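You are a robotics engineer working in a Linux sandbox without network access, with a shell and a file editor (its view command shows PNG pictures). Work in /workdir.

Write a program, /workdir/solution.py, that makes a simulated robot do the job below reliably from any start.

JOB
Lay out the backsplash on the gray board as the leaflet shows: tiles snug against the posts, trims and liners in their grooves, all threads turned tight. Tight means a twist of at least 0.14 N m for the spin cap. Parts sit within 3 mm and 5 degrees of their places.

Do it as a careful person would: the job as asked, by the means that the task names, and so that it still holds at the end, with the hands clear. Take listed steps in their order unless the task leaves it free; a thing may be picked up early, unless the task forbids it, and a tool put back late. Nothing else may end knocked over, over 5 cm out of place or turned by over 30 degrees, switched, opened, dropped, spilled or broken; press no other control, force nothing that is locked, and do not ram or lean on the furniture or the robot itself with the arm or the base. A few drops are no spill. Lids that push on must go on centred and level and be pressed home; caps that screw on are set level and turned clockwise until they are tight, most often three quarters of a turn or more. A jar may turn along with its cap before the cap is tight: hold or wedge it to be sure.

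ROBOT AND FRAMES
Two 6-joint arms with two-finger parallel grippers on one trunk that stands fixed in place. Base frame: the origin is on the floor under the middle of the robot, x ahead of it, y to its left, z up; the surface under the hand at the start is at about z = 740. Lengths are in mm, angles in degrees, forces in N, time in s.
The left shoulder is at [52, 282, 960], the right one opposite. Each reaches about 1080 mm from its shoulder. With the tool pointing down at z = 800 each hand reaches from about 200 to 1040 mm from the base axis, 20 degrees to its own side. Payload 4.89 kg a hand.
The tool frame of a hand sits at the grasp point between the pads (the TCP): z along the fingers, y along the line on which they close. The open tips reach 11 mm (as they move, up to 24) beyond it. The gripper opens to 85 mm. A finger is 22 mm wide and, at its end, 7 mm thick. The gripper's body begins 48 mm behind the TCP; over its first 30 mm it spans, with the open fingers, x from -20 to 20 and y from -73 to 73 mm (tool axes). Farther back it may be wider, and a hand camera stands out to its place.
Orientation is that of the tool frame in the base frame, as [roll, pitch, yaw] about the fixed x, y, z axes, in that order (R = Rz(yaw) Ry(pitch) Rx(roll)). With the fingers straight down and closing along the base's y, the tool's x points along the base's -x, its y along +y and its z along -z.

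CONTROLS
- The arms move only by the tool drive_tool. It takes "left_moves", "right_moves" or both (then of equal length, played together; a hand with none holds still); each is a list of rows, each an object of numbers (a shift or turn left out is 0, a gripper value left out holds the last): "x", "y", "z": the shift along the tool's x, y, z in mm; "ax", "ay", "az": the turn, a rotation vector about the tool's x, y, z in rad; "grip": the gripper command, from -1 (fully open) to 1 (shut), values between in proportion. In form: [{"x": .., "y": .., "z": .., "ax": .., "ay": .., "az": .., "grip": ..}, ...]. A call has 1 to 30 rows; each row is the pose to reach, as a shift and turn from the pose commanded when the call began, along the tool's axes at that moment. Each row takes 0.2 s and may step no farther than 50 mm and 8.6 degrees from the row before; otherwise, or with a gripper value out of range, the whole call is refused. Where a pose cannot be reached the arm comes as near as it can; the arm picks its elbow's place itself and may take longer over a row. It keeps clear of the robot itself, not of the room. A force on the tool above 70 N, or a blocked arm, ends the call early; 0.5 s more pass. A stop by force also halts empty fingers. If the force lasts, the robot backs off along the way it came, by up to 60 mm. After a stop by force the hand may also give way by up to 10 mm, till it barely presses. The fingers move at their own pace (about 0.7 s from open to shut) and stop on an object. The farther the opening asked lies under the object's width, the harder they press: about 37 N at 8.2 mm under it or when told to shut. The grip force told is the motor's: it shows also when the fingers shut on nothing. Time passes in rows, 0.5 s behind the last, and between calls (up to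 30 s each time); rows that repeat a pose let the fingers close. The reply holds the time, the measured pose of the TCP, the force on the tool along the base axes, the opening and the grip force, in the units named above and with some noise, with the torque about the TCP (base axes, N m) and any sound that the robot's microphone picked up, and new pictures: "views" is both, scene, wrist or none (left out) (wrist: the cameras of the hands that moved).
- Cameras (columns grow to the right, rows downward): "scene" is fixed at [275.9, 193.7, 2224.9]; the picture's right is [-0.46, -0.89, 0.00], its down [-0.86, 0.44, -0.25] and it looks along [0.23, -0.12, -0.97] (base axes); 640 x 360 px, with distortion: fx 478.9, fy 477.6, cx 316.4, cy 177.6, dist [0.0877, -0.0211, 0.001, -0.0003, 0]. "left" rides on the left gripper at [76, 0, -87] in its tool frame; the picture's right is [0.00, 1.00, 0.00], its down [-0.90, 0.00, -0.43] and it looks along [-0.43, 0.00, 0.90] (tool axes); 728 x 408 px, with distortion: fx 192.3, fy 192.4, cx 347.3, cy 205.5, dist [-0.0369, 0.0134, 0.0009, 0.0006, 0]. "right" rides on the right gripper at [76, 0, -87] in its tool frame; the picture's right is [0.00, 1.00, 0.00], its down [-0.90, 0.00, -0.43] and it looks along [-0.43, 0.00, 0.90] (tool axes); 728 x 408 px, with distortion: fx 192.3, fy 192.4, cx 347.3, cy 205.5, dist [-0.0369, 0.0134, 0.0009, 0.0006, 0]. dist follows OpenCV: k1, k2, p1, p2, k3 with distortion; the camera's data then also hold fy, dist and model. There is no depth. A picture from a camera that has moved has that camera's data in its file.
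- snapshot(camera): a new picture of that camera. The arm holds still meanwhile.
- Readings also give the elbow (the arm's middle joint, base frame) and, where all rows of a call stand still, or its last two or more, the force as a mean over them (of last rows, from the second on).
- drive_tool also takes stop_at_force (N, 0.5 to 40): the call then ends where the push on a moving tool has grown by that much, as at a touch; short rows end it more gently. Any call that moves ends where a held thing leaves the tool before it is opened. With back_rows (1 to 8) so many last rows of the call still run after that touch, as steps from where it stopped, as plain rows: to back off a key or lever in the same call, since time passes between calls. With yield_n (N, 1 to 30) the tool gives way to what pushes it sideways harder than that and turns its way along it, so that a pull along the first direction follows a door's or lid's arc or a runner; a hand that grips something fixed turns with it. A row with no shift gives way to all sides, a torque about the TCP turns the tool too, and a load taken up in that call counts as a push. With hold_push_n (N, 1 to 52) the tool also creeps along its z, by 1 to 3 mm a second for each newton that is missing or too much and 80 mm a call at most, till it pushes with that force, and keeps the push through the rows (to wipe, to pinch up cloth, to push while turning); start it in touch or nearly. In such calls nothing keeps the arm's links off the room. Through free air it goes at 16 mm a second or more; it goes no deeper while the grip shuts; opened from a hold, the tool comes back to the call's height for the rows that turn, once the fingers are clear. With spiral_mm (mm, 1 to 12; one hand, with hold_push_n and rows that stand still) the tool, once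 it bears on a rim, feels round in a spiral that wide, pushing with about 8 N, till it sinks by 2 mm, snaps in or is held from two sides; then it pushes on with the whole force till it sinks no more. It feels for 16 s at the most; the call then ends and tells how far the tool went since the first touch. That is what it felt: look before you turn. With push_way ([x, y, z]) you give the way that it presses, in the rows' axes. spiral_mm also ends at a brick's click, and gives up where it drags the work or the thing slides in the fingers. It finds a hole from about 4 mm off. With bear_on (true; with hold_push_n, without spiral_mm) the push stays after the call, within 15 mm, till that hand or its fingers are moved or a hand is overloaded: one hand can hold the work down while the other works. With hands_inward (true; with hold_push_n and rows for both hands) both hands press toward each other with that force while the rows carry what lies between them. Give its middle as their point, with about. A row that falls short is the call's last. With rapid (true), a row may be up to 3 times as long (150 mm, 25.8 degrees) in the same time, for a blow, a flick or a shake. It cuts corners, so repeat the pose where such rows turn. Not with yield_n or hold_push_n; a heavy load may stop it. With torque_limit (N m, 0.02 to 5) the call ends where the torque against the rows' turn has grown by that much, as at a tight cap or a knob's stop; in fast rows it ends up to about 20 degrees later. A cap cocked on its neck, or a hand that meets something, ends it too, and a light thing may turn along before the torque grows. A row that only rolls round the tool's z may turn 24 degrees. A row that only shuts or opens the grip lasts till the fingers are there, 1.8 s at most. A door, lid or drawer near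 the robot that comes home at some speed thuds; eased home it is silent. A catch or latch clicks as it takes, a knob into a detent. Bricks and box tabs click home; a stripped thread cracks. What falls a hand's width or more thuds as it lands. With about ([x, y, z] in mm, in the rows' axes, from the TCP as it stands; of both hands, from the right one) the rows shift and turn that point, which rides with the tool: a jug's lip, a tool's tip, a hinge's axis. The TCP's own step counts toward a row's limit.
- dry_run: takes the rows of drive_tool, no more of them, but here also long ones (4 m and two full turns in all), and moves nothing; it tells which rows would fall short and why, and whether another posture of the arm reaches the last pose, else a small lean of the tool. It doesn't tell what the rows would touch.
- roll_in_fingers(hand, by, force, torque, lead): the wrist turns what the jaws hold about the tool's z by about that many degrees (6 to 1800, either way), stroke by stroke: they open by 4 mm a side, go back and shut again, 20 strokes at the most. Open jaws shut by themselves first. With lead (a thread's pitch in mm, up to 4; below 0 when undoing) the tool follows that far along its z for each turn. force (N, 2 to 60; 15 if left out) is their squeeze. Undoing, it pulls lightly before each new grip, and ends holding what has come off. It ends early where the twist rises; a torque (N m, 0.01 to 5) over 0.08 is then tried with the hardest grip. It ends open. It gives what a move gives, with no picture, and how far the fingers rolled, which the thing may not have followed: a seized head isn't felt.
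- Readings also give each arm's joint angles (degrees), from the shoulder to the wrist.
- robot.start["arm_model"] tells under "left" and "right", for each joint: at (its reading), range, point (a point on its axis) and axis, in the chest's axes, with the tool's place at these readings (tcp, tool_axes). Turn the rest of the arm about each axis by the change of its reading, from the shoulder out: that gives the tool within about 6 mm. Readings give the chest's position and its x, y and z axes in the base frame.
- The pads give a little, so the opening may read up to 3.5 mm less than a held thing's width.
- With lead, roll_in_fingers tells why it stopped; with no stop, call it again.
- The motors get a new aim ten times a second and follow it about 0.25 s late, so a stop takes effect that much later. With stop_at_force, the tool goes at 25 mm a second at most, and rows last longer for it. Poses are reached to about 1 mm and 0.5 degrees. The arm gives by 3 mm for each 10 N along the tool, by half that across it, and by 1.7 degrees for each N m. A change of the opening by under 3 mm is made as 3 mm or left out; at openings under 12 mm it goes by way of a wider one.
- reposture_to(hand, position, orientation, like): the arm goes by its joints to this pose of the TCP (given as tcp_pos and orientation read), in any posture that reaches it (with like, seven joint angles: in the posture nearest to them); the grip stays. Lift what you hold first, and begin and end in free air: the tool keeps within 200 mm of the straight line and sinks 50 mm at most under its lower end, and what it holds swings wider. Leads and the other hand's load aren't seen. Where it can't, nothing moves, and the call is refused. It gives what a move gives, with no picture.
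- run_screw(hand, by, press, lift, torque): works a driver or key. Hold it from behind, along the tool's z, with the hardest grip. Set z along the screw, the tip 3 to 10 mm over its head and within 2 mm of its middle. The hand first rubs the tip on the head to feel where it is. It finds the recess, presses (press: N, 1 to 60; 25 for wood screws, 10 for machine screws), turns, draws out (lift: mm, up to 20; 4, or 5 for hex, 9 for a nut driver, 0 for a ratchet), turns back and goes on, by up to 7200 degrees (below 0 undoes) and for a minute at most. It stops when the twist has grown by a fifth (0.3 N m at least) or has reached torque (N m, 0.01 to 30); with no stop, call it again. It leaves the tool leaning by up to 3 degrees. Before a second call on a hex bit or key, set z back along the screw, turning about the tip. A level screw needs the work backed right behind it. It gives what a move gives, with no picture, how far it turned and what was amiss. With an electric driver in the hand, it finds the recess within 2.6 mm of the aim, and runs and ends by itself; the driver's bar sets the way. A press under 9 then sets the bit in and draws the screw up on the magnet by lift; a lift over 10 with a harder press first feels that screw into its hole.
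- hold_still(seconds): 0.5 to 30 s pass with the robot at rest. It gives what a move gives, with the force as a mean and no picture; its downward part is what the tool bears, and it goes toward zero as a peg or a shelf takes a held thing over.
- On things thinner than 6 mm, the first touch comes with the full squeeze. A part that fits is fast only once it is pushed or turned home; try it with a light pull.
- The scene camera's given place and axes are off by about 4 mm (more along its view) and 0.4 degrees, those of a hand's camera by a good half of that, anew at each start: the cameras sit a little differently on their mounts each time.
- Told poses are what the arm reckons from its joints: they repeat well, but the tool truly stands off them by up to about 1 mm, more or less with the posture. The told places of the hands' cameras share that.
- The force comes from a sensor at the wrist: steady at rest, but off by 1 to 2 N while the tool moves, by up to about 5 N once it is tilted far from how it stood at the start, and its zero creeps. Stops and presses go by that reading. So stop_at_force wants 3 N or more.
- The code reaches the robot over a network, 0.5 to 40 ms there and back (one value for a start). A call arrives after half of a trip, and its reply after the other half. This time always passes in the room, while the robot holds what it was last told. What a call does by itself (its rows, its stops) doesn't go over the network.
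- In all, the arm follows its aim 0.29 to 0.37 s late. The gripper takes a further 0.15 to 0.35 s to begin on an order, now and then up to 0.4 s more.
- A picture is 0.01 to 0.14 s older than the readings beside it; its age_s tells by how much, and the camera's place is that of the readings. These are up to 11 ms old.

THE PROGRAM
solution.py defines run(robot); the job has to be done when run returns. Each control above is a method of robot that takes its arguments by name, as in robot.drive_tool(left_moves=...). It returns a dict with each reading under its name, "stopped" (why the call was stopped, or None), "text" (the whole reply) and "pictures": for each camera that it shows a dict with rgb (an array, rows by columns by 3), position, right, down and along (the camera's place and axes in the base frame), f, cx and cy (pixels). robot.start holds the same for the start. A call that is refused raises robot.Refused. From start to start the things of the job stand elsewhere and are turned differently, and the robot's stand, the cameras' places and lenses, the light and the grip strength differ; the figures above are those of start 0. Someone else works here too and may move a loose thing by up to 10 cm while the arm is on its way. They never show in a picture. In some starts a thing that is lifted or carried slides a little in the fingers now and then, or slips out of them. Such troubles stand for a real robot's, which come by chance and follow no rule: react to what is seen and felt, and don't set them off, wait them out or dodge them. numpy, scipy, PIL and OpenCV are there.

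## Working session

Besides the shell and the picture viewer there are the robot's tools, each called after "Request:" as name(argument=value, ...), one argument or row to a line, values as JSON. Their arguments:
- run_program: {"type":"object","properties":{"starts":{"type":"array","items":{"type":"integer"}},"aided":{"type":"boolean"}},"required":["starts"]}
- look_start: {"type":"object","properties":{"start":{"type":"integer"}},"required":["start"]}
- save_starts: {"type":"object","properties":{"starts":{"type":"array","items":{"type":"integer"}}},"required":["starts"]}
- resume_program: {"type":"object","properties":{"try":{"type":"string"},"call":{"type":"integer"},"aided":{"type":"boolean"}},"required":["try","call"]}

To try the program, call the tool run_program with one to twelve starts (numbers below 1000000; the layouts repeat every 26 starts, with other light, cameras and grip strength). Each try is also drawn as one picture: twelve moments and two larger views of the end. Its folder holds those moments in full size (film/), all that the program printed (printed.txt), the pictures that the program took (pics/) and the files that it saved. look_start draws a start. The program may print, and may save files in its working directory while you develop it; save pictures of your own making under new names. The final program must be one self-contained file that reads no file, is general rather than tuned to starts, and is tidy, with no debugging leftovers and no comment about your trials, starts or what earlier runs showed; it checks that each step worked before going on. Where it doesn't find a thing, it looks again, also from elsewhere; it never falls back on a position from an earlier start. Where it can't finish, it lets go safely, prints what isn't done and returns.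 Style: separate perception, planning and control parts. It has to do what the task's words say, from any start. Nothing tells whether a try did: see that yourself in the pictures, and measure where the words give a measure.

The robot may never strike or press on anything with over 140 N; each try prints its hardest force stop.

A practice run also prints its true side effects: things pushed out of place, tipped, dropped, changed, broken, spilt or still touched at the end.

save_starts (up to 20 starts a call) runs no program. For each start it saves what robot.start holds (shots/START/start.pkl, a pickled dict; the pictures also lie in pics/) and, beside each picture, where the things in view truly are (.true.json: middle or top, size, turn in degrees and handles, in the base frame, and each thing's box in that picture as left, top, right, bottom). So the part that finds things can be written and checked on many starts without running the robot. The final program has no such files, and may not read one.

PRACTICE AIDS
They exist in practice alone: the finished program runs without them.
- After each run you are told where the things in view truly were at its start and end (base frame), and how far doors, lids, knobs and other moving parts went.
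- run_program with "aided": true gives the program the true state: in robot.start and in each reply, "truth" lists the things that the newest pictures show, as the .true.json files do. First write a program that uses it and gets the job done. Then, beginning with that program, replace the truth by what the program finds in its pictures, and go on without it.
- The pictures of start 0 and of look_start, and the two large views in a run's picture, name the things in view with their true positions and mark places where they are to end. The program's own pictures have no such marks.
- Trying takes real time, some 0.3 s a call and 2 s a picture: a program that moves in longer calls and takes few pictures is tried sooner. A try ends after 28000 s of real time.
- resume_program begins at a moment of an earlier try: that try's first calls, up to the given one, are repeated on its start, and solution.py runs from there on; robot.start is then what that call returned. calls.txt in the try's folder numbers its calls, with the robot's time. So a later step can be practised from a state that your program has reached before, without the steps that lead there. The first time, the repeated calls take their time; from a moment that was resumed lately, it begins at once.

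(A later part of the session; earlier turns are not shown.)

```bash
cd /workdir; sed -n 331,610p src/d_ctrl.py; cat dev/hook_drop.py; cat dev/devtail.py; tail -12 tmp/s1.txt
```

```text
                hand.grip(grasp.gap)
                self.travel(hand, shifted(grasp.hover(part.pose), 4 * UP))
                if confirm(self.scene, part, far, self.look(hand)):
                    return grasp
        raise Setback(f'the {part.kind.name} does not stay in sight')

    def take(self, part, grasp, slot):
        """Grips the part where it lies. Returns the hand and the grasp that it used."""
        grasp = self.approach(part, grasp, slot)
        hand, kind, tool = self.hands[grasp.hand], part.kind, grasp.tool(part.pose)
        log('take', kind.name, hand.name, part.pose[:3, 3], round(yaw_of(part.pose)), 'gap', grasp.gap, 'height', grasp.height, 'lean', round(180 - tilt_of(tool)), truth_of(part))  # DEV
        hand.settle(grasp.hover(part.pose), 0.6)
        if hand.feel(tool, stride=5, force=5) and step_between(hand.tool, tool)[2] > 2:
            hand.move(grasp.hover(part.pose))
            raise Setback(f'the fingers met something beside the {kind.name}')
        hand.grip(0)
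        log('gripped', hand.gap, step_between(hand.tool, tool), hand.reading('wrist_force'))  # DEV
        if not -4.5 < hand.gap - kind.grip_width < 2.5:
            hand.grip(grasp.gap)
            hand.move(grasp.hover(part.pose))
            raise Setback(f'the fingers missed the {kind.name}')
        hand.load, hand.held = part, shifted(grasp.held, step_between(hand.tool, tool)[:3] * [1, 0, 1])
        return hand, grasp

    def carry(self, hand, place):
        """Brings the load over a place. Returns the tool's pose for setting it down there."""
        part, things = hand.load, self.scene.things(hand.load)
        tools = placing_tools(hand.name, part.kind, place, hand.held)
        if not tools:
            raise Setback(f'the place for the {part.kind.name} is out of reach')
        self.rise(hand)
        self.travel(hand, plan_hover(tools[0], hand.gap, things, part, hand.held))
        return tools[0]

    def line_up(self, hand, place, slides=SLIDES):
        """Looks how the load sits in the fingers. Returns the tool's pose for putting it onto the place."""
        part, picture = hand.load, self.look(hand)
        before = hand.held  # DEV
        hand.held = fit_held(picture, part.kind, hand.tool, hand.held, self.scene.things(part), slides)
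        part.pose = hand.tool @ hand.held
        log('held', step_between(before, hand.held), truth_of(part))  # DEV
        tools = [place @ pose(yaw=yaw) @ inverse(hand.held) for yaw in range(0, 360, part.kind.period)]
        return min(tools, key=lambda tool: np.linalg.norm(step_between(hand.tool, tool)[3:]))

    def lower(self, hand, goal, level=0.0, force=4.0):
        """Down to just over the level of the first touch, then on by feel. Returns the height over the goal."""
        hand.settle(shifted(goal, (hand.tool[2, 3] - goal[2, 3]) * UP), 1.0)
        if not hand.feel(shifted(goal, (level + 3) * UP), stride=4, force=force):
            hand.settle(shifted(goal, (level + 3) * UP), 0.3, max(50, hand.load.kind.length / 2))
            hand.feel(shifted(goal, -3 * UP), force=force)
        log('lowered', step_between(goal, hand.tool), hand.reading('wrist_force'), hand.reading('wrist_torque'))  # DEV
        return hand.tool[2, 3] - goal[2, 3]

    def set_down(self, hand, place, goal):
        """Lowers the load onto a level place and lets go. A firm touch levels a bar that hangs askew."""
        part = hand.load
        if self.lower(hand, goal, force=8 if part.kind in BARS else 4) > 8:
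            raise Setback(f'something is in the way of the {part.kind.name}')
        hand.release(part.kind.grip_width + (6 if part.kind in TILES.values() else 10))
        part.pose = pose((*part.pose[:2, 3], place[2, 3]), yaw_of(part.pose))
        hand.move(hand.aim @ pose((0, 0, -15 - part.kind.height / 2)))

    def set_aside(self, hand, slot):
        """Puts the load down on a free spot of the table."""
        part = hand.load
        spot = plan_stopover(hand.name, part, hand.held, slot, self.scene.things(part))
        if spot is None:
            raise Setback(f'no free spot for the {part.kind.name}')
        self.rise(hand)
        goal = spot @ inverse(hand.held)
        self.travel(hand, plan_hover(goal, hand.gap, self.scene.things(part), part, hand.held))
        self.set_down(hand, spot, goal)
        self.rise(hand)

    # ---------------------------------------------------------------- putting a part in its place

    def bring(self, slot, grasp):
        """Fetches the part to its landing, or to a spot from which it can be taken there."""
        hand, grasp = self.take(slot.part, grasp, slot)
        if not grasp.serves(slot):
            self.set_aside(hand, slot)
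        elif slot.kind is CAP:
            self.start_thread(hand, slot)
            self.tighten(hand, slot)
        elif slot.kind in TILES.values():
            self.carry(hand, slot.landing)
            self.set_down(hand, slot.landing, self.line_up(hand, slot.landing))
            self.inspect(hand, slot)
        else:
            self.set_down(hand, slot.landing, self.carry(hand, slot.landing))
            self.rise(hand)

    def rub_in(self, hand, goal, length, width):
        """Rubs round an ellipse with a light push, till the load drops in. Returns the height left."""
        sway = np.degrees(min(1.2 * width / hand.load.kind.length, 0.06))
        pressed = shifted(goal, (hand.tool[2, 3] - goal[2, 3] - 2) * UP)
        hand.follow([pressed] + [nudged(pressed, np.r_[length * np.cos(angle), width * np.sin(angle), 0,
                                                       0, 0, sway * np.sin(2 * angle)])
                                 for angle in np.linspace(0, 2 * np.pi, 9)] + [pressed])
        hand.move(shifted(hand.tool, 0.5 * UP))
        hand.feel(shifted(hand.aim, (goal[2, 3] - 3 - hand.aim[2, 3]) * UP))
        log('rubbed', length, step_between(goal, hand.tool), hand.reading('wrist_force'), hand.reading('wrist_torque'))  # DEV
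        return hand.tool[2, 3] - goal[2, 3]

    def insert(self, slot, grasp):
        """Lifts a post or a bar from its landing into its recess, and feels that it has gone down."""
        part = slot.part
        hand, _ = self.take(part, grasp, slot)
        hand.move(shifted(hand.aim, 4 * UP))
        goal = self.line_up(hand, slot.pose, slides=())
        height = self.lower(hand, goal, RECESS_DEPTH)
        for width in (1.0, 1.5, 2.2):
            if 0.8 < height < 7:
                height = self.rub_in(hand, goal, width * (1 if part.kind is POST else 1.7), width)
        if height > 0.8:
            hand.move(shifted(hand.aim, 7 * UP))
            self.set_down(hand, slot.landing, self.line_up(hand, slot.landing, slides=()))
            raise Setback(f'the {part.kind.name} did not go in')
        hand.release(part.kind.grip_width + 10)
        self.inspect(hand, slot)
        self.accept(slot)

    def push_home(self, slot):
        """Pushes a tile against the posts with the sides of the fingers, until it is seen to be snug."""
        part, board = slot.part, self.scene.board
        for _ in range(4):
            if plan_push('left', slot, part.pose, board) is None or not slot.is_ready(part.pose):
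                break
            hand = self.use(self.nearest_hand(slot.pose[:3, 3]))
            gap, (first, *rest) = plan_push(hand.name, slot, part.pose, board)
            self.travel(hand, plan_hover(first, gap + 6, self.scene.things()), gap)
            if not hand.feel(first, stride=5, force=5):
                hand.settle(first)
                hand.feel(*rest, force=10)
                log('pushed', step_between(rest[-1], hand.tool), hand.reading('wrist_force'))  # DEV
                back = rest[-1][:3, 0] * np.sign(rest[-1][:3, 0] @ (first - rest[-1])[:3, 3])
                part.pose = shifted(slot.pose, back * max(0, back @ (hand.tool - rest[-1])[:3, 3] - 1))
                hand.move(shifted(hand.aim, 4 * back))
            self.inspect(hand, slot)
        self.accept(slot)

    def start_thread(self, hand, slot):
        """Sets the cap that the hand holds over its post's stem, down to where the thread begins.

        A cap that lands on top of the stem tells by that how high it sits in the fingers.
        """
        stem_top = POST.height - RECESS_DEPTH - TILE_THICKNESS
        slides = [(0, 0, z) for z in (-4, 3, 6)]
        for _ in range(3):
            self.carry(hand, slot.pose)
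            goal = self.line_up(hand, slot.pose, slides)
            height = self.lower(hand, goal, stem_top)
            for radius in (0.8, 1.4, 2.2):
                if stem_top - 8 < height < stem_top + 8:
                    height = self.rub_in(hand, goal, radius, radius)
            if height <= stem_top - 8:
                return
            hand.held = shifted(hand.held, [0, 0, np.clip(height - stem_top + 0.3, -8, 8)])
            slides = [(x, 0, 0) for x in (-4, 4)]
        raise Setback(f'the {slot.name} does not go onto its post')

    def tighten(self, hand, slot):
        """Turns the cap between the fingers clockwise, half a turn at a time, until it bears the twist."""
        part, hand.load = hand.load, None
        level = slot.pose[:3, 3] + (CAP.pinch_heights[0] + tip_reach(CAP.grip_width)) * UP
        height = np.clip(part.pose[2, 3] - slot.pose[2, 3], 0.5, THREAD_START)
        try:
            for _ in range(12):
                yaw = yaw_of(hand.tool @ DOWN)
                hand.send([np.r_[0, 0, -2, 0, 0, 0]], 48)
                if posture(hand.name, hand.tool)[1] > 35:
                    hand.twist(-180, 23)
                    hand.aim, yaw = hand.tool, yaw + 180
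                hand.settle(upright(level + height * UP, yaw), 0.6)
                hand.grip(0)
                if abs(hand.gap - CAP.grip_width) > 4:
                    raise Setback(f'the {slot.name} is not between the fingers')
                angle = min(130 - posture(hand.name, hand.tool)[1], 200)
                height = max(height - THREAD_PITCH * angle / 360, 0.5)
                if hand.twist(angle, 8, torque_limit=0.1, hold_push_n=4) and hand.twist(30, 1.5, torque_limit=0.3):
                    hand.twist(2, 2)
                    log('tight?', hand.reading('wrist_torque'), hand.tool[2, 3] - level[2], hand.gap)  # DEV
                    if hand.reading('wrist_torque')[2] > TIGHT:
                        hand.twist(-2, 2)
                        break
                log('stroke', round(angle), hand.tool[:3, 3] - level, hand.reading('wrist_torque'), hand.gap)  # DEV
            else:
                raise Setback(f'the {slot.name} does not get tight')
        finally:
            part.pose = pose(slot.pose[:3, 3] + (height - 0.5) * UP, yaw_of(hand.tool @ hand.held))
            hand.grip(48)
        part.pose[2, 3] = slot.pose[2, 3]
        self.inspect(hand, slot)
        self.accept(slot)

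    # ---------------------------------------------------------------- the job as a whole

    def advance(self, slot):
        """Takes the next step toward filling a place, by where its part is seen to lie."""
        if any(part.lost for part in self.scene.parts) or not self.scene.loose(slot.kind):
            return self.search(slot.kind)
        chosen = slot.part in self.scene.loose(slot.kind)
        if chosen and slot.kind in TILES.values() and slot.is_ready(slot.part.pose):
            return self.push_home(slot)
        if chosen and slot.kind is not CAP and slot.holds(slot.part.pose):
            return self.accept(slot)
        part, grasp = plan_fetch(self.scene, slot)
        if part is None:
            return self.clear_way(slot)
        slot.part = part
        if not slot.is_ready(part.pose) or slot.kind in TILES.values():
            self.bring(slot, grasp)
        elif slot.kind is CAP:
            self.tighten(self.take(part, grasp, slot)[0], slot)
        else:
            self.insert(slot, grasp)

    def clear_way(self, slot):
        """Sets aside a part that leaves the fingers no room round the one that is needed."""
        plan = plan_clearing(self.scene, slot, self.slots)
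        if plan is None:
            for part in self.scene.loose(slot.kind):
                part.lost = True
            raise Setback(f'no {slot.kind.name} can be gripped')
        self.set_aside(self.take(*plan)[0], plan[2])

    def recover(self, slot):
        """After a setback: empties the hands and lifts them clear, also of a part that has fallen."""
        for hand in self.hands.values():
            with contextlib.suppress(Setback):
                if hand.load:
                    self.set_aside(hand, slot)
            with contextlib.suppress(Setback):
                if not hand.load and hand.aim[2, 3] < BOARD_Z + 100:
                    hand.move(shifted(hand.aim, 45 * UP))
                self.rise(hand)

    def work(self):
        """Fills the places in their order, and looks over the board after the tiles and at the end."""
        last_tile = [slot for slot in self.slots if slot.kind in TILES.values()][-1]
        steps = collections.Counter()
        while not all(slot.done for slot in self.slots):
            slot = next(slot for slot in self.slots if not slot.done)
            steps[slot] += 1
            if steps[slot] > 24:
                raise Setback(f'the {slot.name} could not be fitted')
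            log('==', slot.name)  # DEV
            try:
                self.advance(slot)
                if slot.done and slot in (last_tile, self.slots[-1]):
                    self.audit()
            except Setback as setback:
                print(f'{slot.name}: {setback}')
                self.recover(slot)

    def finish(self):
        """Leaves the hands empty and clear, and tells what is not done."""
        for hand in self.hands.values():
            with contextlib.suppress(Setback):
                if hand.load:
                    hand.feel(shifted(hand.aim, -150 * UP), stride=4)
                    hand.release(hand.gap + 10)
                self.rise(hand)
                self.park(hand)
        missing = [slot.name for slot in self.slots if not slot.done] if self.slots else ['the whole job']
        print('Not done: ' + ', '.join(missing) if missing else 'Done.')


def run(robot):
    job = Job(robot)
    try:
        job.prepare()
        job.work()
    except Setback as setback:
        print(f'Giving up: {setback}')
    job.finish()
# practice only: lets go of the load now and then, to exercise the recovery
_rng = np.random.default_rng(int(abs(robot.start['left_tcp_pos'][0]) * 1000) if 'robot' in globals() else int(time.time()))
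_send = Hand.send
_drops = collections.Counter()
def _dropping_send(hand, steps, gap=None, **options):
    part = hand.load
    if part and not options and len(steps) > 4 and _drops[id(part)] < 2:
        rate = 0.012 if part.kind in TILES.values() else 0.03
        k = int(_rng.geometric(rate))
        if k < len(steps) - 2:
            _drops[id(part)] += 1
            rows = [dict(zip(('x', 'y', 'z', 'ax', 'ay', 'az'), np.r_[s[:3], np.radians(s[3:])].tolist())) for s in steps[:k + 3]]
            rows[k - 1]['grip'] = 1 - 2 * (part.kind.grip_width + 4) / WIDE
            hand.readings.update(hand.robot.drive_tool(**{f'{hand.name}_moves': rows}))
            hand.aim = hand.tool
            part.pose = hand.tool @ hand.held
            log('DROP', part.kind.name, part.pose[:3, 3])
            hand.load, part.lost = None, True
            raise Setback('dropped')
    return _send(hand, steps, gap, **options)
Hand.send = _dropping_send
_adv2 = Job.advance
_tries = collections.Counter()
def _skipping(job, slot):
    _tries[slot.name] += 1
    if _tries[slot.name] > 13 or _tries[slot.name + 'none'] >= 2:
        print('SKIP', slot.name)
        for s in job.slots:
            if s is slot or (slot.kind is POST and s.kind is CAP and s.name.split()[0] == slot.name.split()[0]):
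                s.part = Part(s.kind, s.pose); s.part.placed = True; s.kind = Kind('ghost', 'red', [box((0, 1), (0, 1), (0, 1))], 1, (1,), 180)
        return
    try: return _adv2(job, slot)
    except Setback as e:
        if 'was found' in str(e) or 'can be gripped' in str(e): _tries[slot.name + 'none'] += 1
        raise
Job.advance = _skipping
def print(*a):
    log('!!', *a)
    if 'SKIP' in a or 'one' in str(a[0]) and 'dropped' not in str(a[0]) or 'Giving' in str(a[0]): _print(f"[{_S['n']}]", *a)


# ---- DEV wrapper: logging, recording and replay
import pickle, time, os, glob, json, sys
np.set_printoptions(precision=2, suppress=True, linewidth=200)
_S = {'n': 0, 't': 0, 'truth': [], 'log': None}
_NAMES = {'leveling post': POST, 'teal glazed tile': TILES['teal'], 'white glazed tile': TILES['white'], 'yellow glazed tile': TILES['yellow'], 'brass edge trim': LONG_TRIM, 'pencil liner': LINER, 'short end trim': SHORT_TRIM, 'spin cap': CAP}
_print = print
def log(*a):
    a = [round(float(x), 2) if isinstance(x, (float, np.floating)) else x for x in a]
    _print(f"[{_S['n']} {_S['t']:.0f}]", *a, file=_S['log'], flush=True)
def print(*a):
    log('!!', *a)
    if _S['log']: _print(f"[{_S['n']}]", *a)
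def truth_of(part):
    mid = apply(part.pose, [0, 0, part.kind.height / 2])
    c = [t for t in _S['truth'] if _NAMES.get(t['name']) is part.kind]
    if not c: return ''
    t = min(c, key=lambda t: np.linalg.norm(t['centre'] - mid))
    return f"T{np.round(t['centre'] - mid, 1)} y{wrap(t['yaw'] - yaw_of(part.pose), part.kind.period):.1f} t{t['tilt']}"
class Recorder:
    def __init__(s, robot, replay=None, upto=0):
        s.robot, s.calls, s.upto, s.replay = robot, [], upto, replay
        s.Refused = robot.Refused if robot else RuntimeError
        if replay:
            s.old = []
            with open(replay + '/record.pkl', 'rb') as f:
                try:
                    while True: s.old.append(pickle.load(f))
                except EOFError: pass
        s.start = s.unpack(s.old[0][2]) if replay else robot.start
        s.out = open('record.pkl', 'wb') if robot else None
        s.keep('start', {}, s.start)
    def unpack(s, r):
        r = dict(r)
        r['pictures'] = {c: dict(p, rgb=cv2.imdecode(p['rgb'], 1)) for c, p in r.get('pictures', {}).items()}
        return r
    def keep(s, name, k, r):
        if s.out:
            q = dict(r); q['pictures'] = {c: dict(p, rgb=cv2.imencode('.png', p['rgb'])[1]) for c, p in r.get('pictures', {}).items()}
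            pickle.dump((name, k, q), s.out); s.out.flush()
    def __getattr__(s, name):
        def call(**k):
            if s.replay and _S['n'] < s.upto:
                if _S['n'] + 1 >= len(s.old): raise SystemExit('end of record')
                old = s.old[_S['n'] + 1]
                if old[0] != name or {x for x in k if 'moves' in x} != {x for x in old[1] if 'moves' in x}: raise SystemExit(f"replay differs at {_S['n'] + 1}: {name} {list(k)} vs {old[0]} {list(old[1])}")
                r = s.unpack(old[2])
            else:
                r = getattr(s.robot, name)(**k)
            _S['n'] += 1; _S['t'] = r.get('time_s', _S['t'])
            if r.get('truth') and r.get('pictures'): _S['truth'] = r['truth']
            s.keep(name, k, r)
            if r.get('stopped') and 'asked' not in r['stopped']: log('STOP', r['stopped'])
            for l in r.get('text', '').split('\n'):
                if 'sound' in l or 'short' in l: log('TEXT', l[:200])
            return r
        return call
_look = Job.look
def _dump_look(job, hand):
    p = _look(job, hand)
    state = dict(n=_S['n'], hand=hand.name, frame=p.frame, told=p.told, tool=hand.tool, gap=hand.gap, held=hand.held, caller=[sys._getframe(k).f_code.co_name for k in (1, 2)],
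                 hands=[(round(h.gap), h.tool) for h in job.hands.values()], board=job.scene.board, leaflet=job.scene.leaflet,
                 parts=[(q.kind.name, q.pose, q.placed, q.lost, q is hand.load) for q in job.scene.parts])
    with open('looks.pkl', 'ab') as f: pickle.dump(state, f)
    return p
Job.look = _dump_look
_KINDS = {k.name: k for k in [POST, CAP, *TILES.values(), *BARS]}
def _state(job):
    parts = [(q.kind.name, q.pose, q.placed, q.lost) for q in job.scene.parts]
    return dict(board=job.scene.board, leaflet=job.scene.leaflet, parts=parts, pattern=[s.kind.colour for s in job.slots[3:11]],
                slots=[job.scene.parts.index(s.part) if s.part in job.scene.parts else None for s in job.slots],
                hands={n: dict(anchor=h.anchor, mount=h.mount, aim=h.aim, held=h.held, load=job.scene.parts.index(h.load) if h.load else None,
                               readings={k: v for k, v in h.readings.items() if k not in ('pictures', 'truth')}) for n, h in job.hands.items()})
def _restore(job, st):
    job.scene.board, job.scene.leaflet = st['board'], st['leaflet']
    for k, f, placed, lost in st['parts']:
        q = Part(_KINDS[k], f); q.placed, q.lost = placed, lost; job.scene.parts.append(q)
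    job.slots = plan_slots(job.scene.board, st['pattern'])
    for s, i in zip(job.slots, st['slots']): s.part = None if i is None else job.scene.parts[i]
    for n, h in job.hands.items():
        h.__dict__.update(st['hands'][n]); h.load = None if h.load is None else job.scene.parts[h.load]
_advance = Job.advance
def _dump_advance(job, slot):
    with open('states.pkl', 'ab') as f: pickle.dump((_S['n'], _state(job)), f)
    return _advance(job, slot)
Job.advance = _dump_advance
_run = run
RESUME = None
def run(robot):
    _S['log'] = open('log.txt', 'w')
    if RESUME:
        with open(RESUME[0] + '/states.pkl', 'rb') as f:
            while True:
                n, st = pickle.load(f)
                if n == RESUME[1]: break
        Job.prepare = lambda job: _restore(job, st)
    if os.path.exists('/workdir/dev/hook.py'): exec(open('/workdir/dev/hook.py').read(), globals())
    _run(Recorder(robot))
70 48s 529 {'Done.': 1}
71 30s 474 {'Done.': 1}
72 29s 470 {'Done.': 1}
73 36s 463 {'Done.': 1}
74 33s 488 {'Done.': 1}
75 37s 503 {'Done.': 1}
76 41s 510 {'Done.': 1}
77 57s 453 {'Done.': 1}
78 27s 469 {'Done.': 1}
79 40s 508 {'Done.': 1}
80 33s 496 {'Done.': 1}
81 47s 519 {'Done.': 1}
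```

```bash
cd /workdir; sed -n 1,300p src/b_see.py
```

```text
# ======================================================================================
# Perception: pictures, colours, fitting of shapes and finding of things
# ======================================================================================

def ramp(value, zero, one):
    return np.clip((value - zero) / (one - zero), 0, 1)


def golden(red, blue):
    return ramp(-red - blue, 0.08, 0.3) * ramp(blue, 0.15, 0.05)


def neutral(red, blue):
    return ramp(blue - red, 0.15, 0.33) * ramp(blue - red, 0.9, 0.7)


# Colours are logarithms, relative to the table's brown: red over green, blue over green, and green.
TINTS = {
    'blue': lambda red, blue, light: blue - 0.3 * red,
    'red': lambda red, blue, light: red,
    'teal': lambda red, blue, light: -red,
    'white': lambda red, blue, light: np.exp(light) / 2,
    'yellow': lambda red, blue, light: 0.3 * light - red - blue,
    'brass': lambda red, blue, light: np.exp(light) * (0.35 - blue) / 1.5,
    'black': lambda red, blue, light: np.minimum(blue - red, 0.55) - 0.6 * light,
    'gray': lambda red, blue, light: np.exp(light) / 1.5,
    'paper': lambda red, blue, light: blue - red + 0.5 * light,
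}
SHARES = {
    'blue': lambda red, blue, light: ramp(blue, 0.38, 0.6) * ramp(red, -0.25, -0.4),
    'red': lambda red, blue, light: ramp(red, 0.25, 0.55) * ramp(blue, -0.5, -0.3),
    'teal': lambda red, blue, light: ramp(red, -0.38, -0.58) * ramp(blue, 0.55, 0.4) * ramp(blue, 0.05, 0.15),
    'white': lambda red, blue, light: neutral(red, blue) * ramp(light, 0.25, 0.5),
    'yellow': lambda red, blue, light: golden(red, blue) * ramp(light, -0.05, 0.25),
    'brass': lambda red, blue, light: golden(red, blue),
    'black': lambda red, blue, light: neutral(red, blue) * ramp(light, 0.5, 0.25),
    'gray': lambda red, blue, light: neutral(red, blue) * ramp(light, -0.05, 0.2),
    'paper': lambda red, blue, light: neutral(red, blue) * ramp(light, -0.1, 0.15),
    'table': lambda red, blue, light: ramp(np.hypot(red, blue), 0.25, 0.12),
}


class Picture:
    """A camera picture with its geometry."""

    def __init__(self, data, anchor, mount, blinds):
        axes = Rotation.from_matrix(np.c_[data['right'], data['down'], data['along']]).as_matrix()
        self.told = anchor @ pose(data['position'], rotation=axes)
        self.frame = nudged(self.told, mount)
        self.focus = np.array([data['f'], data.get('fy', data['f'])])
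        self.centre = np.array([data['cx'], data['cy']])
        self.distortion = np.array(data.get('dist', np.zeros(5)), float)
        self.blinds = list(blinds)    # (solid, pose) of what hides the view: the robot's hands
        self.rgb = data['rgb'].astype(np.float32)
        self.size = np.array(self.rgb.shape[1::-1])
        red, green, blue = np.log((self.rgb + 8) / (self._table_colour() + 8)).transpose(2, 0, 1)
        self.red, self.blue, self.light = red - green, blue - green, green
        self._images = {}

    @property
    def eye(self):
        return self.frame[:3, 3]

    def _table_colour(self):
        red, green, blue = self.rgb[::3, ::3].reshape(-1, 3).T + 1
        brown = (abs(np.log(red / green) - 0.32) < 0.15) & (abs(np.log(green / blue) - 0.36) < 0.17)
        if brown.sum() < 100:
            return np.float32([135, 98, 68])
        return np.median(np.c_[red, green, blue][brown], axis=0) - 1

    def project(self, points, frame=None):
        local = apply(inverse(self.frame if frame is None else frame), points)
        x, y = np.moveaxis(np.clip(local[..., :2] / np.maximum(local[..., 2:], 1e-3), -2.5, 2.5), -1, 0)
        k1, k2, p1, p2, k3 = self.distortion
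        r2 = x * x + y * y
        gain = np.maximum(1 + r2 * (k1 + r2 * (k2 + r2 * k3)), 0.7)
        return self.centre + self.focus * np.stack([x * gain + 2 * p1 * x * y + p2 * (r2 + 2 * x * x),
                                                    y * gain + 2 * p2 * x * y + p1 * (r2 + 2 * y * y)], -1)

    def shows(self, points, things=()):
        """Which points lie in the picture and behind neither a hand nor one of the things."""
        pixels = self.project(points)
        seen = ((pixels > 4) & (pixels < self.size - 5)).all(-1)
        for solid, frame in self.blinds + list(things):
            rays = points[seen] - self.eye
            seen[seen] = (1 - solid.entry(frame, self.eye, rays)) * np.linalg.norm(rays, axis=-1) < 1.5
        return seen

    def move(self, change):
        """Moves the camera, and the hands with it."""
        self.told, self.frame = change @ self.told, change @ self.frame
        self.blinds = [(solid, change @ frame) for solid, frame in self.blinds]

    @staticmethod
    def sample(image, pixels):
        return ndimage.map_coordinates(image, [pixels[..., 1], pixels[..., 0]], order=1, mode='nearest')

    def tint(self, colour):
        """An image that is higher on things of this colour than around them."""
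        if ('tint', colour) not in self._images:
            self._images['tint', colour] = TINTS[colour](self.red, self.blue, self.light)
        return self._images['tint', colour]

    def share(self, colour):
        """How surely each pixel has this colour, from 0 to 1."""
        if ('share', colour) not in self._images:
            self._images['share', colour] = SHARES[colour](self.red, self.blue, self.light)
        return self._images['share', colour]


class Edges:
    """Points on a thing's edges, paired with the places where a picture shows those edges.

    `outward` points across each edge to the side on which the tint is lower.
    """

    def __init__(self, picture, tint, frame, points, tangents, outward, reach, spacing):
        self.picture, self.points = picture, points
        world = apply(frame, points)
        pixels = picture.project(world)
        along = picture.project(world + 0.1 * tangents @ frame[:3, :3].T) - pixels
        across = picture.project(world + 0.1 * outward @ frame[:3, :3].T) - pixels
        self.weights = np.minimum(np.linalg.norm(along, axis=1) * 10 * spacing / 4, 1)
        along = unit(along)
        self.normals = along[:, ::-1] * [1, -1]
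        self.normals *= np.where((self.normals * across).sum(1) < 0, -1, 1)[:, None]
        self.pixels, self.strength = pixels, np.zeros(len(points))
        if not len(points):
            return
        steps = np.arange(-reach - 2.5, reach + 2.6, 0.25)
        lines = pixels[:, None] + steps[:, None] * self.normals[:, None]
        profile = np.mean([picture.sample(tint, lines + k * along[:, None]) for k in (-1, 0, 1)], axis=0)
        fall = -4 * ndimage.gaussian_filter1d(profile, 2.5, axis=1, order=1, mode='nearest')
        peaks = (fall >= np.roll(fall, 1, 1)) & (fall > np.roll(fall, -1, 1)) & (abs(steps) <= reach)
        merit = np.where(peaks, fall * np.exp(-0.5 * (steps / reach) ** 2), -1)
        rows, best = np.arange(len(points)), np.clip(merit.argmax(1), 1, len(steps) - 2)
        before, top, after = (fall[rows, best + k] for k in (-1, 0, 1))
        found = steps[best] + 0.125 * np.clip((after - before) / (2 * top - before - after + 1e-9), -1, 1)
        self.pixels = pixels + found[:, None] * self.normals
        self.strength = np.where(merit[rows, best] > 0, ramp(top, 0.02, 0.05), 0)

    def misfit(self, frame, camera=None):
        """By how many pixels each seen edge lies outside the modelled one."""
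        modelled = self.picture.project(apply(frame, self.points), camera)
        return ((self.pixels - modelled) * self.normals).sum(1)


def outline_edges(picture, solid, colour, frame, reach, things=()):
    """The edges between a solid and its background, as far as nothing hides them."""
    sight = apply(inverse(frame), picture.eye) - solid.points
    rim = ((solid.first * sight).sum(1) > 0) != ((solid.second * sight).sum(1) > 0)
    points, tangents, sight = solid.points[rim], solid.tangents[rim], sight[rim]
    outward = unit(np.cross(tangents, sight))
    outward *= np.sign((outward * (solid.first + solid.second)[rim]).sum(1))[:, None]
    pixel = outward * np.linalg.norm(sight, axis=1, keepdims=True) / picture.focus[0]
    keep = picture.shows(apply(frame, points - pixel), things)
    for distance in (0.3, 2.0):
        beside = apply(frame, points + distance * pixel)
        keep &= picture.shows(beside, things)
        keep &= np.isinf(solid.entry(frame, picture.eye, beside - picture.eye))
    return Edges(picture, picture.tint(colour), frame, points[keep], tangents[keep], outward[keep],
                 reach, solid.spacing)


def board_rims(spacing=5.0):
    """Points, tangents and dark sides along the board's outline and the rims of its recesses."""
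    rows = []
    for x, y, *size in RECESSES + [(0, 0, *BOARD_SIZE)]:
        for axis, side in itertools.product((0, 1), (1, -1)):
            normal, tangent, half = side * np.eye(3)[axis], np.eye(3)[1 - axis], size[1 - axis] / 2 - 3
            dark = normal if tuple(size) == BOARD_SIZE else -normal
            rows += [([x, y, 0] + normal * size[axis] / 2 + tangent * place, tangent, dark)
                     for place in np.linspace(-half, half, max(3, round(2 * half / spacing)))]
    return np.array(rows).transpose(1, 0, 2)


BOARD_RIMS = board_rims()


def board_edges(picture, frame, reach, things=()):
    points, tangents, dark = BOARD_RIMS
    sight = apply(inverse(frame), picture.eye) - points
    distance = np.linalg.norm(sight, axis=1, keepdims=True)
    keep = ((sight * dark).sum(1) < 0.3 * sight[:, 2]) & (distance[:, 0] < 3.5 * sight[:, 2])
    for side in (-2.5, 2.5):
        keep &= picture.shows(apply(frame, points + side * dark * distance / picture.focus[0] + 0.2 * UP), things)
    return Edges(picture, picture.tint('gray'), frame, points[keep], tangents[keep], dark[keep], reach, 5.0)


def robust_solve(misfit, weights, values, spreads, scale, rounds=3):
    """Gauss-Newton on misfit(values), with outliers played down and values drawn toward zero."""
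    values = values.copy()
    for _ in range(rounds):
        residual = misfit(values)
        slopes = np.column_stack([(misfit(values + step) - residual) / 0.01
                                  for step in 0.01 * np.eye(len(values))])
        trust = weights / (1 + (residual / scale) ** 2) ** 2 / scale ** 2
        normal = slopes.T @ (slopes * trust[:, None]) + np.diag(spreads ** -2.0)
        values -= np.linalg.solve(normal, slopes.T @ (trust * residual) + values / spreads ** 2)
    return values


class Fit:
    """The pose that brings a thing's edges onto those in the pictures.

    find_edges(pose, reach) gives a list of Edges; `spreads` tells how far the pose may be
    from `guess` along and about each of its axes; `reaches` are the search widths in pixels.
    """

    def __init__(self, find_edges, guess, spreads, reaches):
        spreads = np.r_[spreads, 0.25]    # the last value is how much blur swells the thing
        values = np.zeros(7)
        self.pose, self.support, self.amount = guess, 0.0, 0.0
        for reach in reaches:
            groups = find_edges(self.pose, reach)
            weights = np.concatenate([group.weights for group in groups])
            strength = np.concatenate([group.strength for group in groups])
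            if (weights * strength).sum() < 3:
                self.support = self.amount = 0.0
                return

            def misfit(trial):
                frame = nudged(guess, trial[:6])
                return np.concatenate([group.misfit(frame) for group in groups]) - trial[6]

            values = robust_solve(misfit, weights * strength, values, spreads, reach / 2)
            self.pose = nudged(guess, values[:6])
            self.amount = (weights * strength * ramp(abs(misfit(values)), 1.3, 0.7)).sum()
            self.support = self.amount / weights.sum()    # the share of the edges that was confirmed


LYING_FLAT = np.array([8, 8, 0.3, 0.05, 0.05, 8])
SURE = 0.4    # the score from which a fit counts as the part


def fit_part(pictures, kind, guess, spreads=LYING_FLAT, reaches=(5, 3, 2, 1.5), things=()):
    """A Fit, with a score from 0 to 1 that also asks whether the part has its colour."""
    fit = Fit(lambda frame, reach: [outline_edges(picture, kind.skin, kind.colour, frame, reach, things)
                                    for picture in pictures], guess, spreads, reaches)
    core = apply(fit.pose, kind.skin.core)
    shares = np.concatenate([picture.sample(picture.share(kind.colour),
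                                            picture.project(core[picture.shows(core, things)]))
                             for picture in pictures])
    fit.fill = shares.sum() / max(len(shares), 4)
    fit.score = fit.support * fit.fill
    return fit


def fit_board(picture, guess, spreads=(2, 2, 0.5, 0.1, 0.1, 0.3), reaches=(3, 2, 1.2), things=()):
    return Fit(lambda frame, reach: [board_edges(picture, frame, reach, things)], guess, spreads, reaches)


def calibrate(pictures, board):
    """How a hand's camera really sits on its mount, from views of the board at a known height.

    Returns the step from the told to the true camera frame, and the board's pose.
    """
    spreads = np.array([20, 20, 0.02, 0.2, 0.2, 3] + [3, 3, 3, 0.4, 0.4, 0.4] + [0.3])
    values = np.zeros(13)
    for reach in (7, 4, 2.5, 1.5, 1.2):
        for picture in pictures:
            picture.frame = nudged(picture.told, values[6:12])
        groups = [board_edges(picture, nudged(board, values[:6]), reach) for picture in pictures]

        def misfit(trial):
            frame = nudged(board, trial[:6])
            return np.concatenate([group.misfit(frame, nudged(group.picture.told, trial[6:12]))
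                                   for group in groups]) - trial[12]

        weights = np.concatenate([group.weights * group.strength for group in groups])
        values = robust_solve(misfit, weights, values, spreads, reach / 2)
    support = (weights * (abs(misfit(values)) < 1)).sum() / sum(group.weights.sum() for group in groups)
    return values[6:12], nudged(board, values[:6]), support


class TopView:
    """Pictures laid together onto a level plane, on a grid whose rows follow x and columns y."""

    def __init__(self, pictures, centre, half_size, height, cell, things=()):
        self.cell, self.layers = cell, []
        half = np.ceil(np.broadcast_to(half_size, 2) / cell).astype(int)
        grid = np.mgrid[-half[0]:half[0] + 1, -half[1]:half[1] + 1].transpose(1, 2, 0) * cell
        self.points = np.dstack([grid + centre[:2], np.full(grid.shape[:2], height)])
        coarse = self.points[::2, ::2]
        for picture in pictures:
            sight = picture.eye - coarse
            weight = picture.shows(coarse, things) * sight[..., 2] / np.linalg.norm(sight, axis=-1) ** 3
            weight = cv2.resize(weight * picture.focus[0] ** 2, self.points.shape[1::-1])
            self.layers.append((picture, picture.project(self.points), weight))
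        self.total = sum(weight for _, _, weight in self.layers)    # pixels per square mm

    def share(self, colour):
        return sum(weight * picture.sample(picture.share(colour), pixels)
                   for picture, pixels, weight in self.layers) / (self.total + 1e-3)

    def covered(self, solid, frame, margin):
        """The cells over which the solid stands."""
        outline = cv2.convexHull(np.float32(apply(frame, solid.corners)[:, :2] - self.points[0, 0, :2]))
```

```bash
cd /workdir; sed -n 301,575p src/b_see.py
```

```text
        outline = np.int32(np.round(outline[:, 0, ::-1] / self.cell))
        mask = cv2.fillConvexPoly(np.zeros(self.total.shape, np.uint8), outline, 1)
        return ndimage.distance_transform_edt(mask == 0) * self.cell <= margin


def match_rectangle(view, inside, around, size, margin, yaws, count):
    """The best places and yaws for a rectangle that is filled with one map and framed by another."""
    length, width, margin = (max(1, round(value / view.cell)) for value in (*size, margin))
    rows, columns = inside.shape
    side = int(np.hypot(rows, columns)) + 2
    best, best_yaw = np.full(inside.shape, -1, np.float32), np.zeros(inside.shape)
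    for yaw in yaws:
        warp = cv2.getRotationMatrix2D(((columns - 1) / 2, (rows - 1) / 2), -yaw, 1)
        warp[:, 2] += [(side - columns) / 2, (side - rows) / 2]
        filled, framed = (cv2.warpAffine(np.float32(image), warp, (side, side)) for image in (inside, around))
        gap = margin // 2
        inner = (width + 2 * gap | 1, length + 2 * gap | 1)
        outer = (inner[0] + 2 * margin, inner[1] + 2 * margin)
        frame = (cv2.boxFilter(framed, -1, outer, normalize=False)
                 - cv2.boxFilter(framed, -1, inner, normalize=False)) / (np.prod(outer) - np.prod(inner))
        score = cv2.blur(filled, (width | 1, length | 1)) * (0.3 + 0.7 * frame)
        score = cv2.warpAffine(score, warp, (columns, rows), flags=cv2.INTER_LINEAR | cv2.WARP_INVERSE_MAP)
        best_yaw[score > best] = yaw
        best = np.maximum(best, score)
    matches = []
    while len(matches) < count and best.max() > 0.35:
        cell = np.unravel_index(best.argmax(), best.shape)
        frame = pose(view.points[cell], best_yaw[cell])
        matches.append((best[cell], frame))
        local = abs(apply(inverse(frame), view.points))
        best[(local[..., 0] < 0.6 * size[0] + 8) & (local[..., 1] < 0.6 * size[1] + 8)] = -1
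    return matches


WORK_AREA = (np.array([750.0, 0.0]), np.array([480.0, 760.0]))    # its middle and half its size


def find_board(pictures):
    view = TopView(pictures, *WORK_AREA, BOARD_Z, 5.0)
    gray = view.share('gray')
    for _, frame in match_rectangle(view, gray, 1 - gray, BOARD_SIZE, 15, np.arange(-45, 46, 2.5), 2):
        fit = Fit(lambda trial, reach: [board_edges(picture, trial, reach) for picture in pictures],
                  frame, np.array([15, 15, 0.1, 0.05, 0.05, 3]), (6, 4, 3))
        if fit.support > 0.3:
            return fit.pose
    return None


def find_leaflet(pictures, board):
    """The leaflet's pose: a white sheet behind the board, with something else all around it."""
    def rim(inset):
        bottom = [(0, y, inset) for y in np.linspace(-200, 200, 11)]
        sides = [(0, side * (210 - inset), z) for side in (1, -1) for z in np.linspace(15, 90, 5)]
        return apply(SHEET_ON_LEAFLET, bottom + sides)

    places = np.mgrid[120:480:6, -360:360:8, 0:1].reshape(3, -1).T + [*board[:2, 3], TABLE_Z]
    picture, best = pictures[-1], (0.0, None)
    for yaw in np.arange(-21, 22, 3):
        inside, outside = (picture.sample(picture.share('paper'), picture.project(
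            places[:, None] + rim(inset) @ turn('z', yaw).T)) for inset in (7, -9))
        score = (inside * (1 - outside)).mean(1)
        best = max(best, (score.max(), pose(places[score.argmax()], yaw)), key=lambda entry: entry[0])
    if best[0] < 0.35:
        return None
    fit = Fit(lambda frame, reach: [outline_edges(picture, SHEET, 'paper', frame, reach)],
              best[1] @ SHEET_ON_LEAFLET, np.array([8, 8, 8, 2, 1, 2]), (5, 3, 2))
    return fit.pose @ inverse(SHEET_ON_LEAFLET)


def read_pattern(picture, leaflet):
    """The tiles' colours in the leaflet's panel "from above": front row, then back row, from the left."""
    sheet, scale = leaflet @ SHEET_ON_LEAFLET, 0.325

    def sampled(image, centres, offsets):
        return picture.sample(image, picture.project(apply(sheet, centres[:, None] + offsets)))

    centres = np.mgrid[0:1, -125:-75:0.5, 30:62:0.5].reshape(3, -1).T
    caps = np.array([(0, scale * y, 0) for y in POCKETS_Y])
    ring = np.array([(0, y, z) for y, z in circle(7, 6)])
    redness = np.min([sampled(picture.red, centres + cap, ring).mean(1) for cap in caps], axis=0)
    if redness.max() < 0.15:
        return None
    tiles = centres[redness.argmax()] + scale * np.array([(0, y, x) for x, y in TILE_PLACES])
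    patch = np.mgrid[0:1, -7:8, -3:4].reshape(3, -1).T
    red, blue = (np.median(sampled(image, tiles, patch), axis=1) for image in (picture.red, picture.blue))
    paper = np.array([(0, y, 4) for y in range(-200, 0, 10)])
    red, blue = (value - np.median(sampled(image, paper, np.zeros((1, 3))))
                 for value, image in ((red, picture.red), (blue, picture.blue)))
    return ['teal' if r < -0.25 else 'yellow' if b < -0.35 else 'white' for r, b in zip(red, blue)]


def spot_parts(pictures, kind, count, area, known, height):
    """Rough poses, with their merits, for level parts at this height and away from the known things."""
    level = height + {POST: 4, CAP: 8}.get(kind, 12)
    view = TopView(pictures, *area, level, 2.0 if kind.small else 3.0,
                   [thing for thing in known if thing[0] is LEAFLET])
    inside = view.share(kind.colour)
    around = view.share('table') if height == TABLE_Z else 1 - inside
    for solid, frame in known:
        if apply(frame, solid.corners)[:, 2].max() > height + 3:
            inside[view.covered(solid, frame, 3)] = 0
        elif solid is not BOARD:
            inside[view.covered(solid, frame, 3)] *= 0.5
        else:
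            continue
        around[view.covered(solid, frame, 12)] = 1
    size = np.array([kind.length, kind.width]) - (8 if kind.small else 3)
    yaws = [0] if kind.small else np.arange(0, 180, np.clip(700 / kind.length, 2, 6))
    return [(merit, pose((*frame[:2, 3], height), yaw_of(frame)))
            for merit, frame in match_rectangle(view, inside, around, size, 20, yaws, count)]


def likely_yaws(kind):
    """The turns to try from a rough pose, which tells nothing of a small part's yaw."""
    return range(0, kind.period, 22) if kind.small else [0]


def best_of(fits):
    return max(fits, key=lambda fit: fit.score, default=None)


def fit_turned(pictures, kind, guess, things):
    """The best Fit of a level part whose yaw is in doubt."""
    return best_of(fit_part(pictures, kind, guess @ pose(yaw=yaw), things=things) for yaw in likely_yaws(kind))


def find_parts(pictures, kind, count, area, known):
    """Fits of up to `count` parts that stand on the table, away from the known things."""
    fits = []
    for merit, frame in spot_parts(pictures, kind, count + 3, area, known, TABLE_Z):
        fits.append(fit_turned(nearest_pictures(pictures, frame[:3, 3], known), kind, frame, known))
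        fits[-1].score *= merit
    found = []
    for fit in sorted(fits, key=lambda fit: -fit.score):
        if fit.score > 0.28 and not overlaps(kind, fit.pose, [(kind.solid, other.pose) for other in found]):
            found.append(fit)
    return found[:count]


def find_fallen(pictures, kind, area, known, guesses=()):
    """The Fit of a part that may lie on the board or on other parts, level or aslant; or None."""
    guesses = list(guesses)
    for height in TABLE_Z + TILE_THICKNESS * np.arange(5):
        guesses += [resting_pose(kind, frame @ pose(yaw=yaw), known)
                    for _, frame in spot_parts(pictures, kind, 2, area, known, height) for yaw in likely_yaws(kind)]
    spreads = np.array([8, 8, 2, 3, min(3, 300 / kind.length), 8])
    fits = [fit_part(nearest_pictures(pictures, guess[:3, 3], known), kind, guess, spreads, (8, 5, 3, 2, 1.5), known)
            for guess in guesses]
    return best_of(fit for fit in fits if fit.score > SURE and not overlaps(kind, fit.pose, known))


def overlaps(kind, frame, things):
    core = apply(frame, kind.solid.core)
    return any((solid.distance(place, core) < -0.5).mean() > 0.3 for solid, place in things)


def nearest_pictures(pictures, point, things, count=3):
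    """The pictures that show the point best."""
    def merit(picture):
        sight = picture.eye - point
        return picture.shows(point[None] + 12 * UP, things)[0] * sight[2] / np.linalg.norm(sight) ** 3

    return sorted(pictures, key=merit, reverse=True)[:count]


class Part:
    def __init__(self, kind, frame):
        self.kind, self.pose = kind, frame
        self.placed = False    # it has been seen to sit in its place
        self.lost = False      # it is no longer at its pose


class Scene:
    """Where everything is believed to be."""

    def __init__(self):
        self.board = self.leaflet = None
        self.parts = []

    def things(self, without=None):
        fixed = [(BOARD, self.board), (LEAFLET, self.leaflet)]
        return [(solid, frame) for solid, frame in fixed if frame is not None] + [
            (part.kind.solid, part.pose) for part in self.parts if part is not without and not part.lost]

    def loose(self, kind):
        return [part for part in self.parts if part.kind is kind and not part.placed and not part.lost]


def align(picture, scene):
    """The small level move of a camera that brings the board, if it is near, to its known place."""
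    board = scene.board
    eye = apply(inverse(board), picture.eye)
    if eye[2] < 260 and (abs(eye[:2]) < np.array(BOARD_SIZE) / 2 + 70).all():
        fit = fit_board(picture, board, np.array([1, 1, 0.01, 0.001, 0.001, 0.15]), things=scene.things()[1:])
        log('align', step_between(board, fit.pose)[[0, 1, 5]], round(fit.support, 2), round(fit.amount))  # DEV
        if fit.amount > 25 and fit.support > 0.35:
            return board @ inverse(fit.pose)
    return np.eye(4)


def shortfall(scene, slots, kind):
    """How many more parts of a kind the places need than the scene has."""
    return sum(slot.kind is kind for slot in slots) - sum(part.kind is kind for part in scene.parts)


def add_missing(scene, slots, pictures):
    """Adds parts that the places need and the scene lacks, as far as the pictures show them."""
    for kind in (LONG_TRIM, TILES['yellow'], TILES['teal'], TILES['white'], SHORT_TRIM, LINER, CAP, POST):
        if shortfall(scene, slots, kind) > 0:
            fits = find_parts(pictures, kind, shortfall(scene, slots, kind), WORK_AREA, scene.things())
            scene.parts += [Part(kind, levelled(fit.pose)) for fit in fits]


def in_view(picture, part, things):
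    """Whether the picture should show the part well."""
    core = apply(part.pose, part.kind.skin.core)
    sight = picture.eye - part.pose[:3, 3]
    return np.linalg.norm(sight) < min(450, 1.8 * sight[2]) and picture.shows(core, things).mean() > 0.7


def review(scene, pictures, wanted=None):
    """Brings the loose parts in view up to date; one that is gone is looked for near by."""
    for part in sorted(scene.parts, key=lambda part: part is not wanted):
        things = scene.things(part)
        near = [picture for picture in pictures if part is wanted or in_view(picture, part, things)]
        if part.placed or part.lost or not near:
            continue
        fit = (fit_turned if part is wanted else fit_part)(near, part.kind, part.pose, things=things)
        if fit.score < SURE:
            log('review', part.kind.name, part.pose[:2, 3], round(fit.score, 2), round(fit.fill, 2))  # DEV
            area = (part.pose[:2, 3], 140 + part.kind.length / 2)
            fit = best_of([fit] + find_parts(pictures, part.kind, 1, area, things))
            log('   then', fit.pose[:2, 3], round(fit.score, 2))  # DEV
        if fit.score > 0.75 * SURE:
            part.pose = levelled(fit.pose)
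        elif part is wanted or fit.fill < 0.3:
            part.lost = True


def confirm(scene, part, far, near):
    """Whether the part still lies where the far picture showed it; if so its pose is refined."""
    things = scene.things(part)
    check = fit_part([near], part.kind, part.pose, things=things)
    change = step_between(part.pose, check.pose)
    log('confirm', round(check.score, 2), change[[0, 1, 5]])  # DEV
    if check.score < 0.75 * SURE or np.linalg.norm(change[:2]) > 4:
        return False
    fit = fit_part([far, near], part.kind, levelled(check.pose), reaches=(3, 2, 1.5), things=things)
    part.pose = levelled(fit.pose)
    return True


def fit_held(picture, kind, tool, held, things, slides):
    """The part's pose in the fingers. `slides` are shifts along the tool that it may have made."""
    spreads = np.array([1, 0.6, 0.25, 0.2, 0.4, 4 if kind.small else 0.3])
    fit = fit_part([picture], kind, tool @ held, spreads, things=things)
    log('fit_held', round(fit.support, 2), round(fit.amount))  # DEV
    for slide in slides if fit.support < 0.85 else ():
        other = fit_part([picture], kind, tool @ shifted(held, slide), spreads * [2, 1, 4, 1, 8, 1], things=things)
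        if other.support > 0.7 and other.amount > 1.15 * fit.amount + 2:
            fit = other
            log('   slid', slide, round(fit.support, 2), round(fit.amount))  # DEV
    return inverse(tool) @ fit.pose if fit.support > SURE else held


def fit_placed(pictures, part, place, things):
    """A Fit for a part on the board: it is seated in its place, or else near where it was left."""
    spreads = np.array([3, 3, 0.7, 1, min(1, 150 / part.kind.length), 4])
    seated = pose(place[:3, 3], yaw_of(part.pose if part.kind is CAP else place))
    return best_of([fit_part(pictures, part.kind, seated, spreads / 2, (2.5, 2, 1.5), things),
                    fit_part(pictures, part.kind, part.pose, spreads, things=things)])
```

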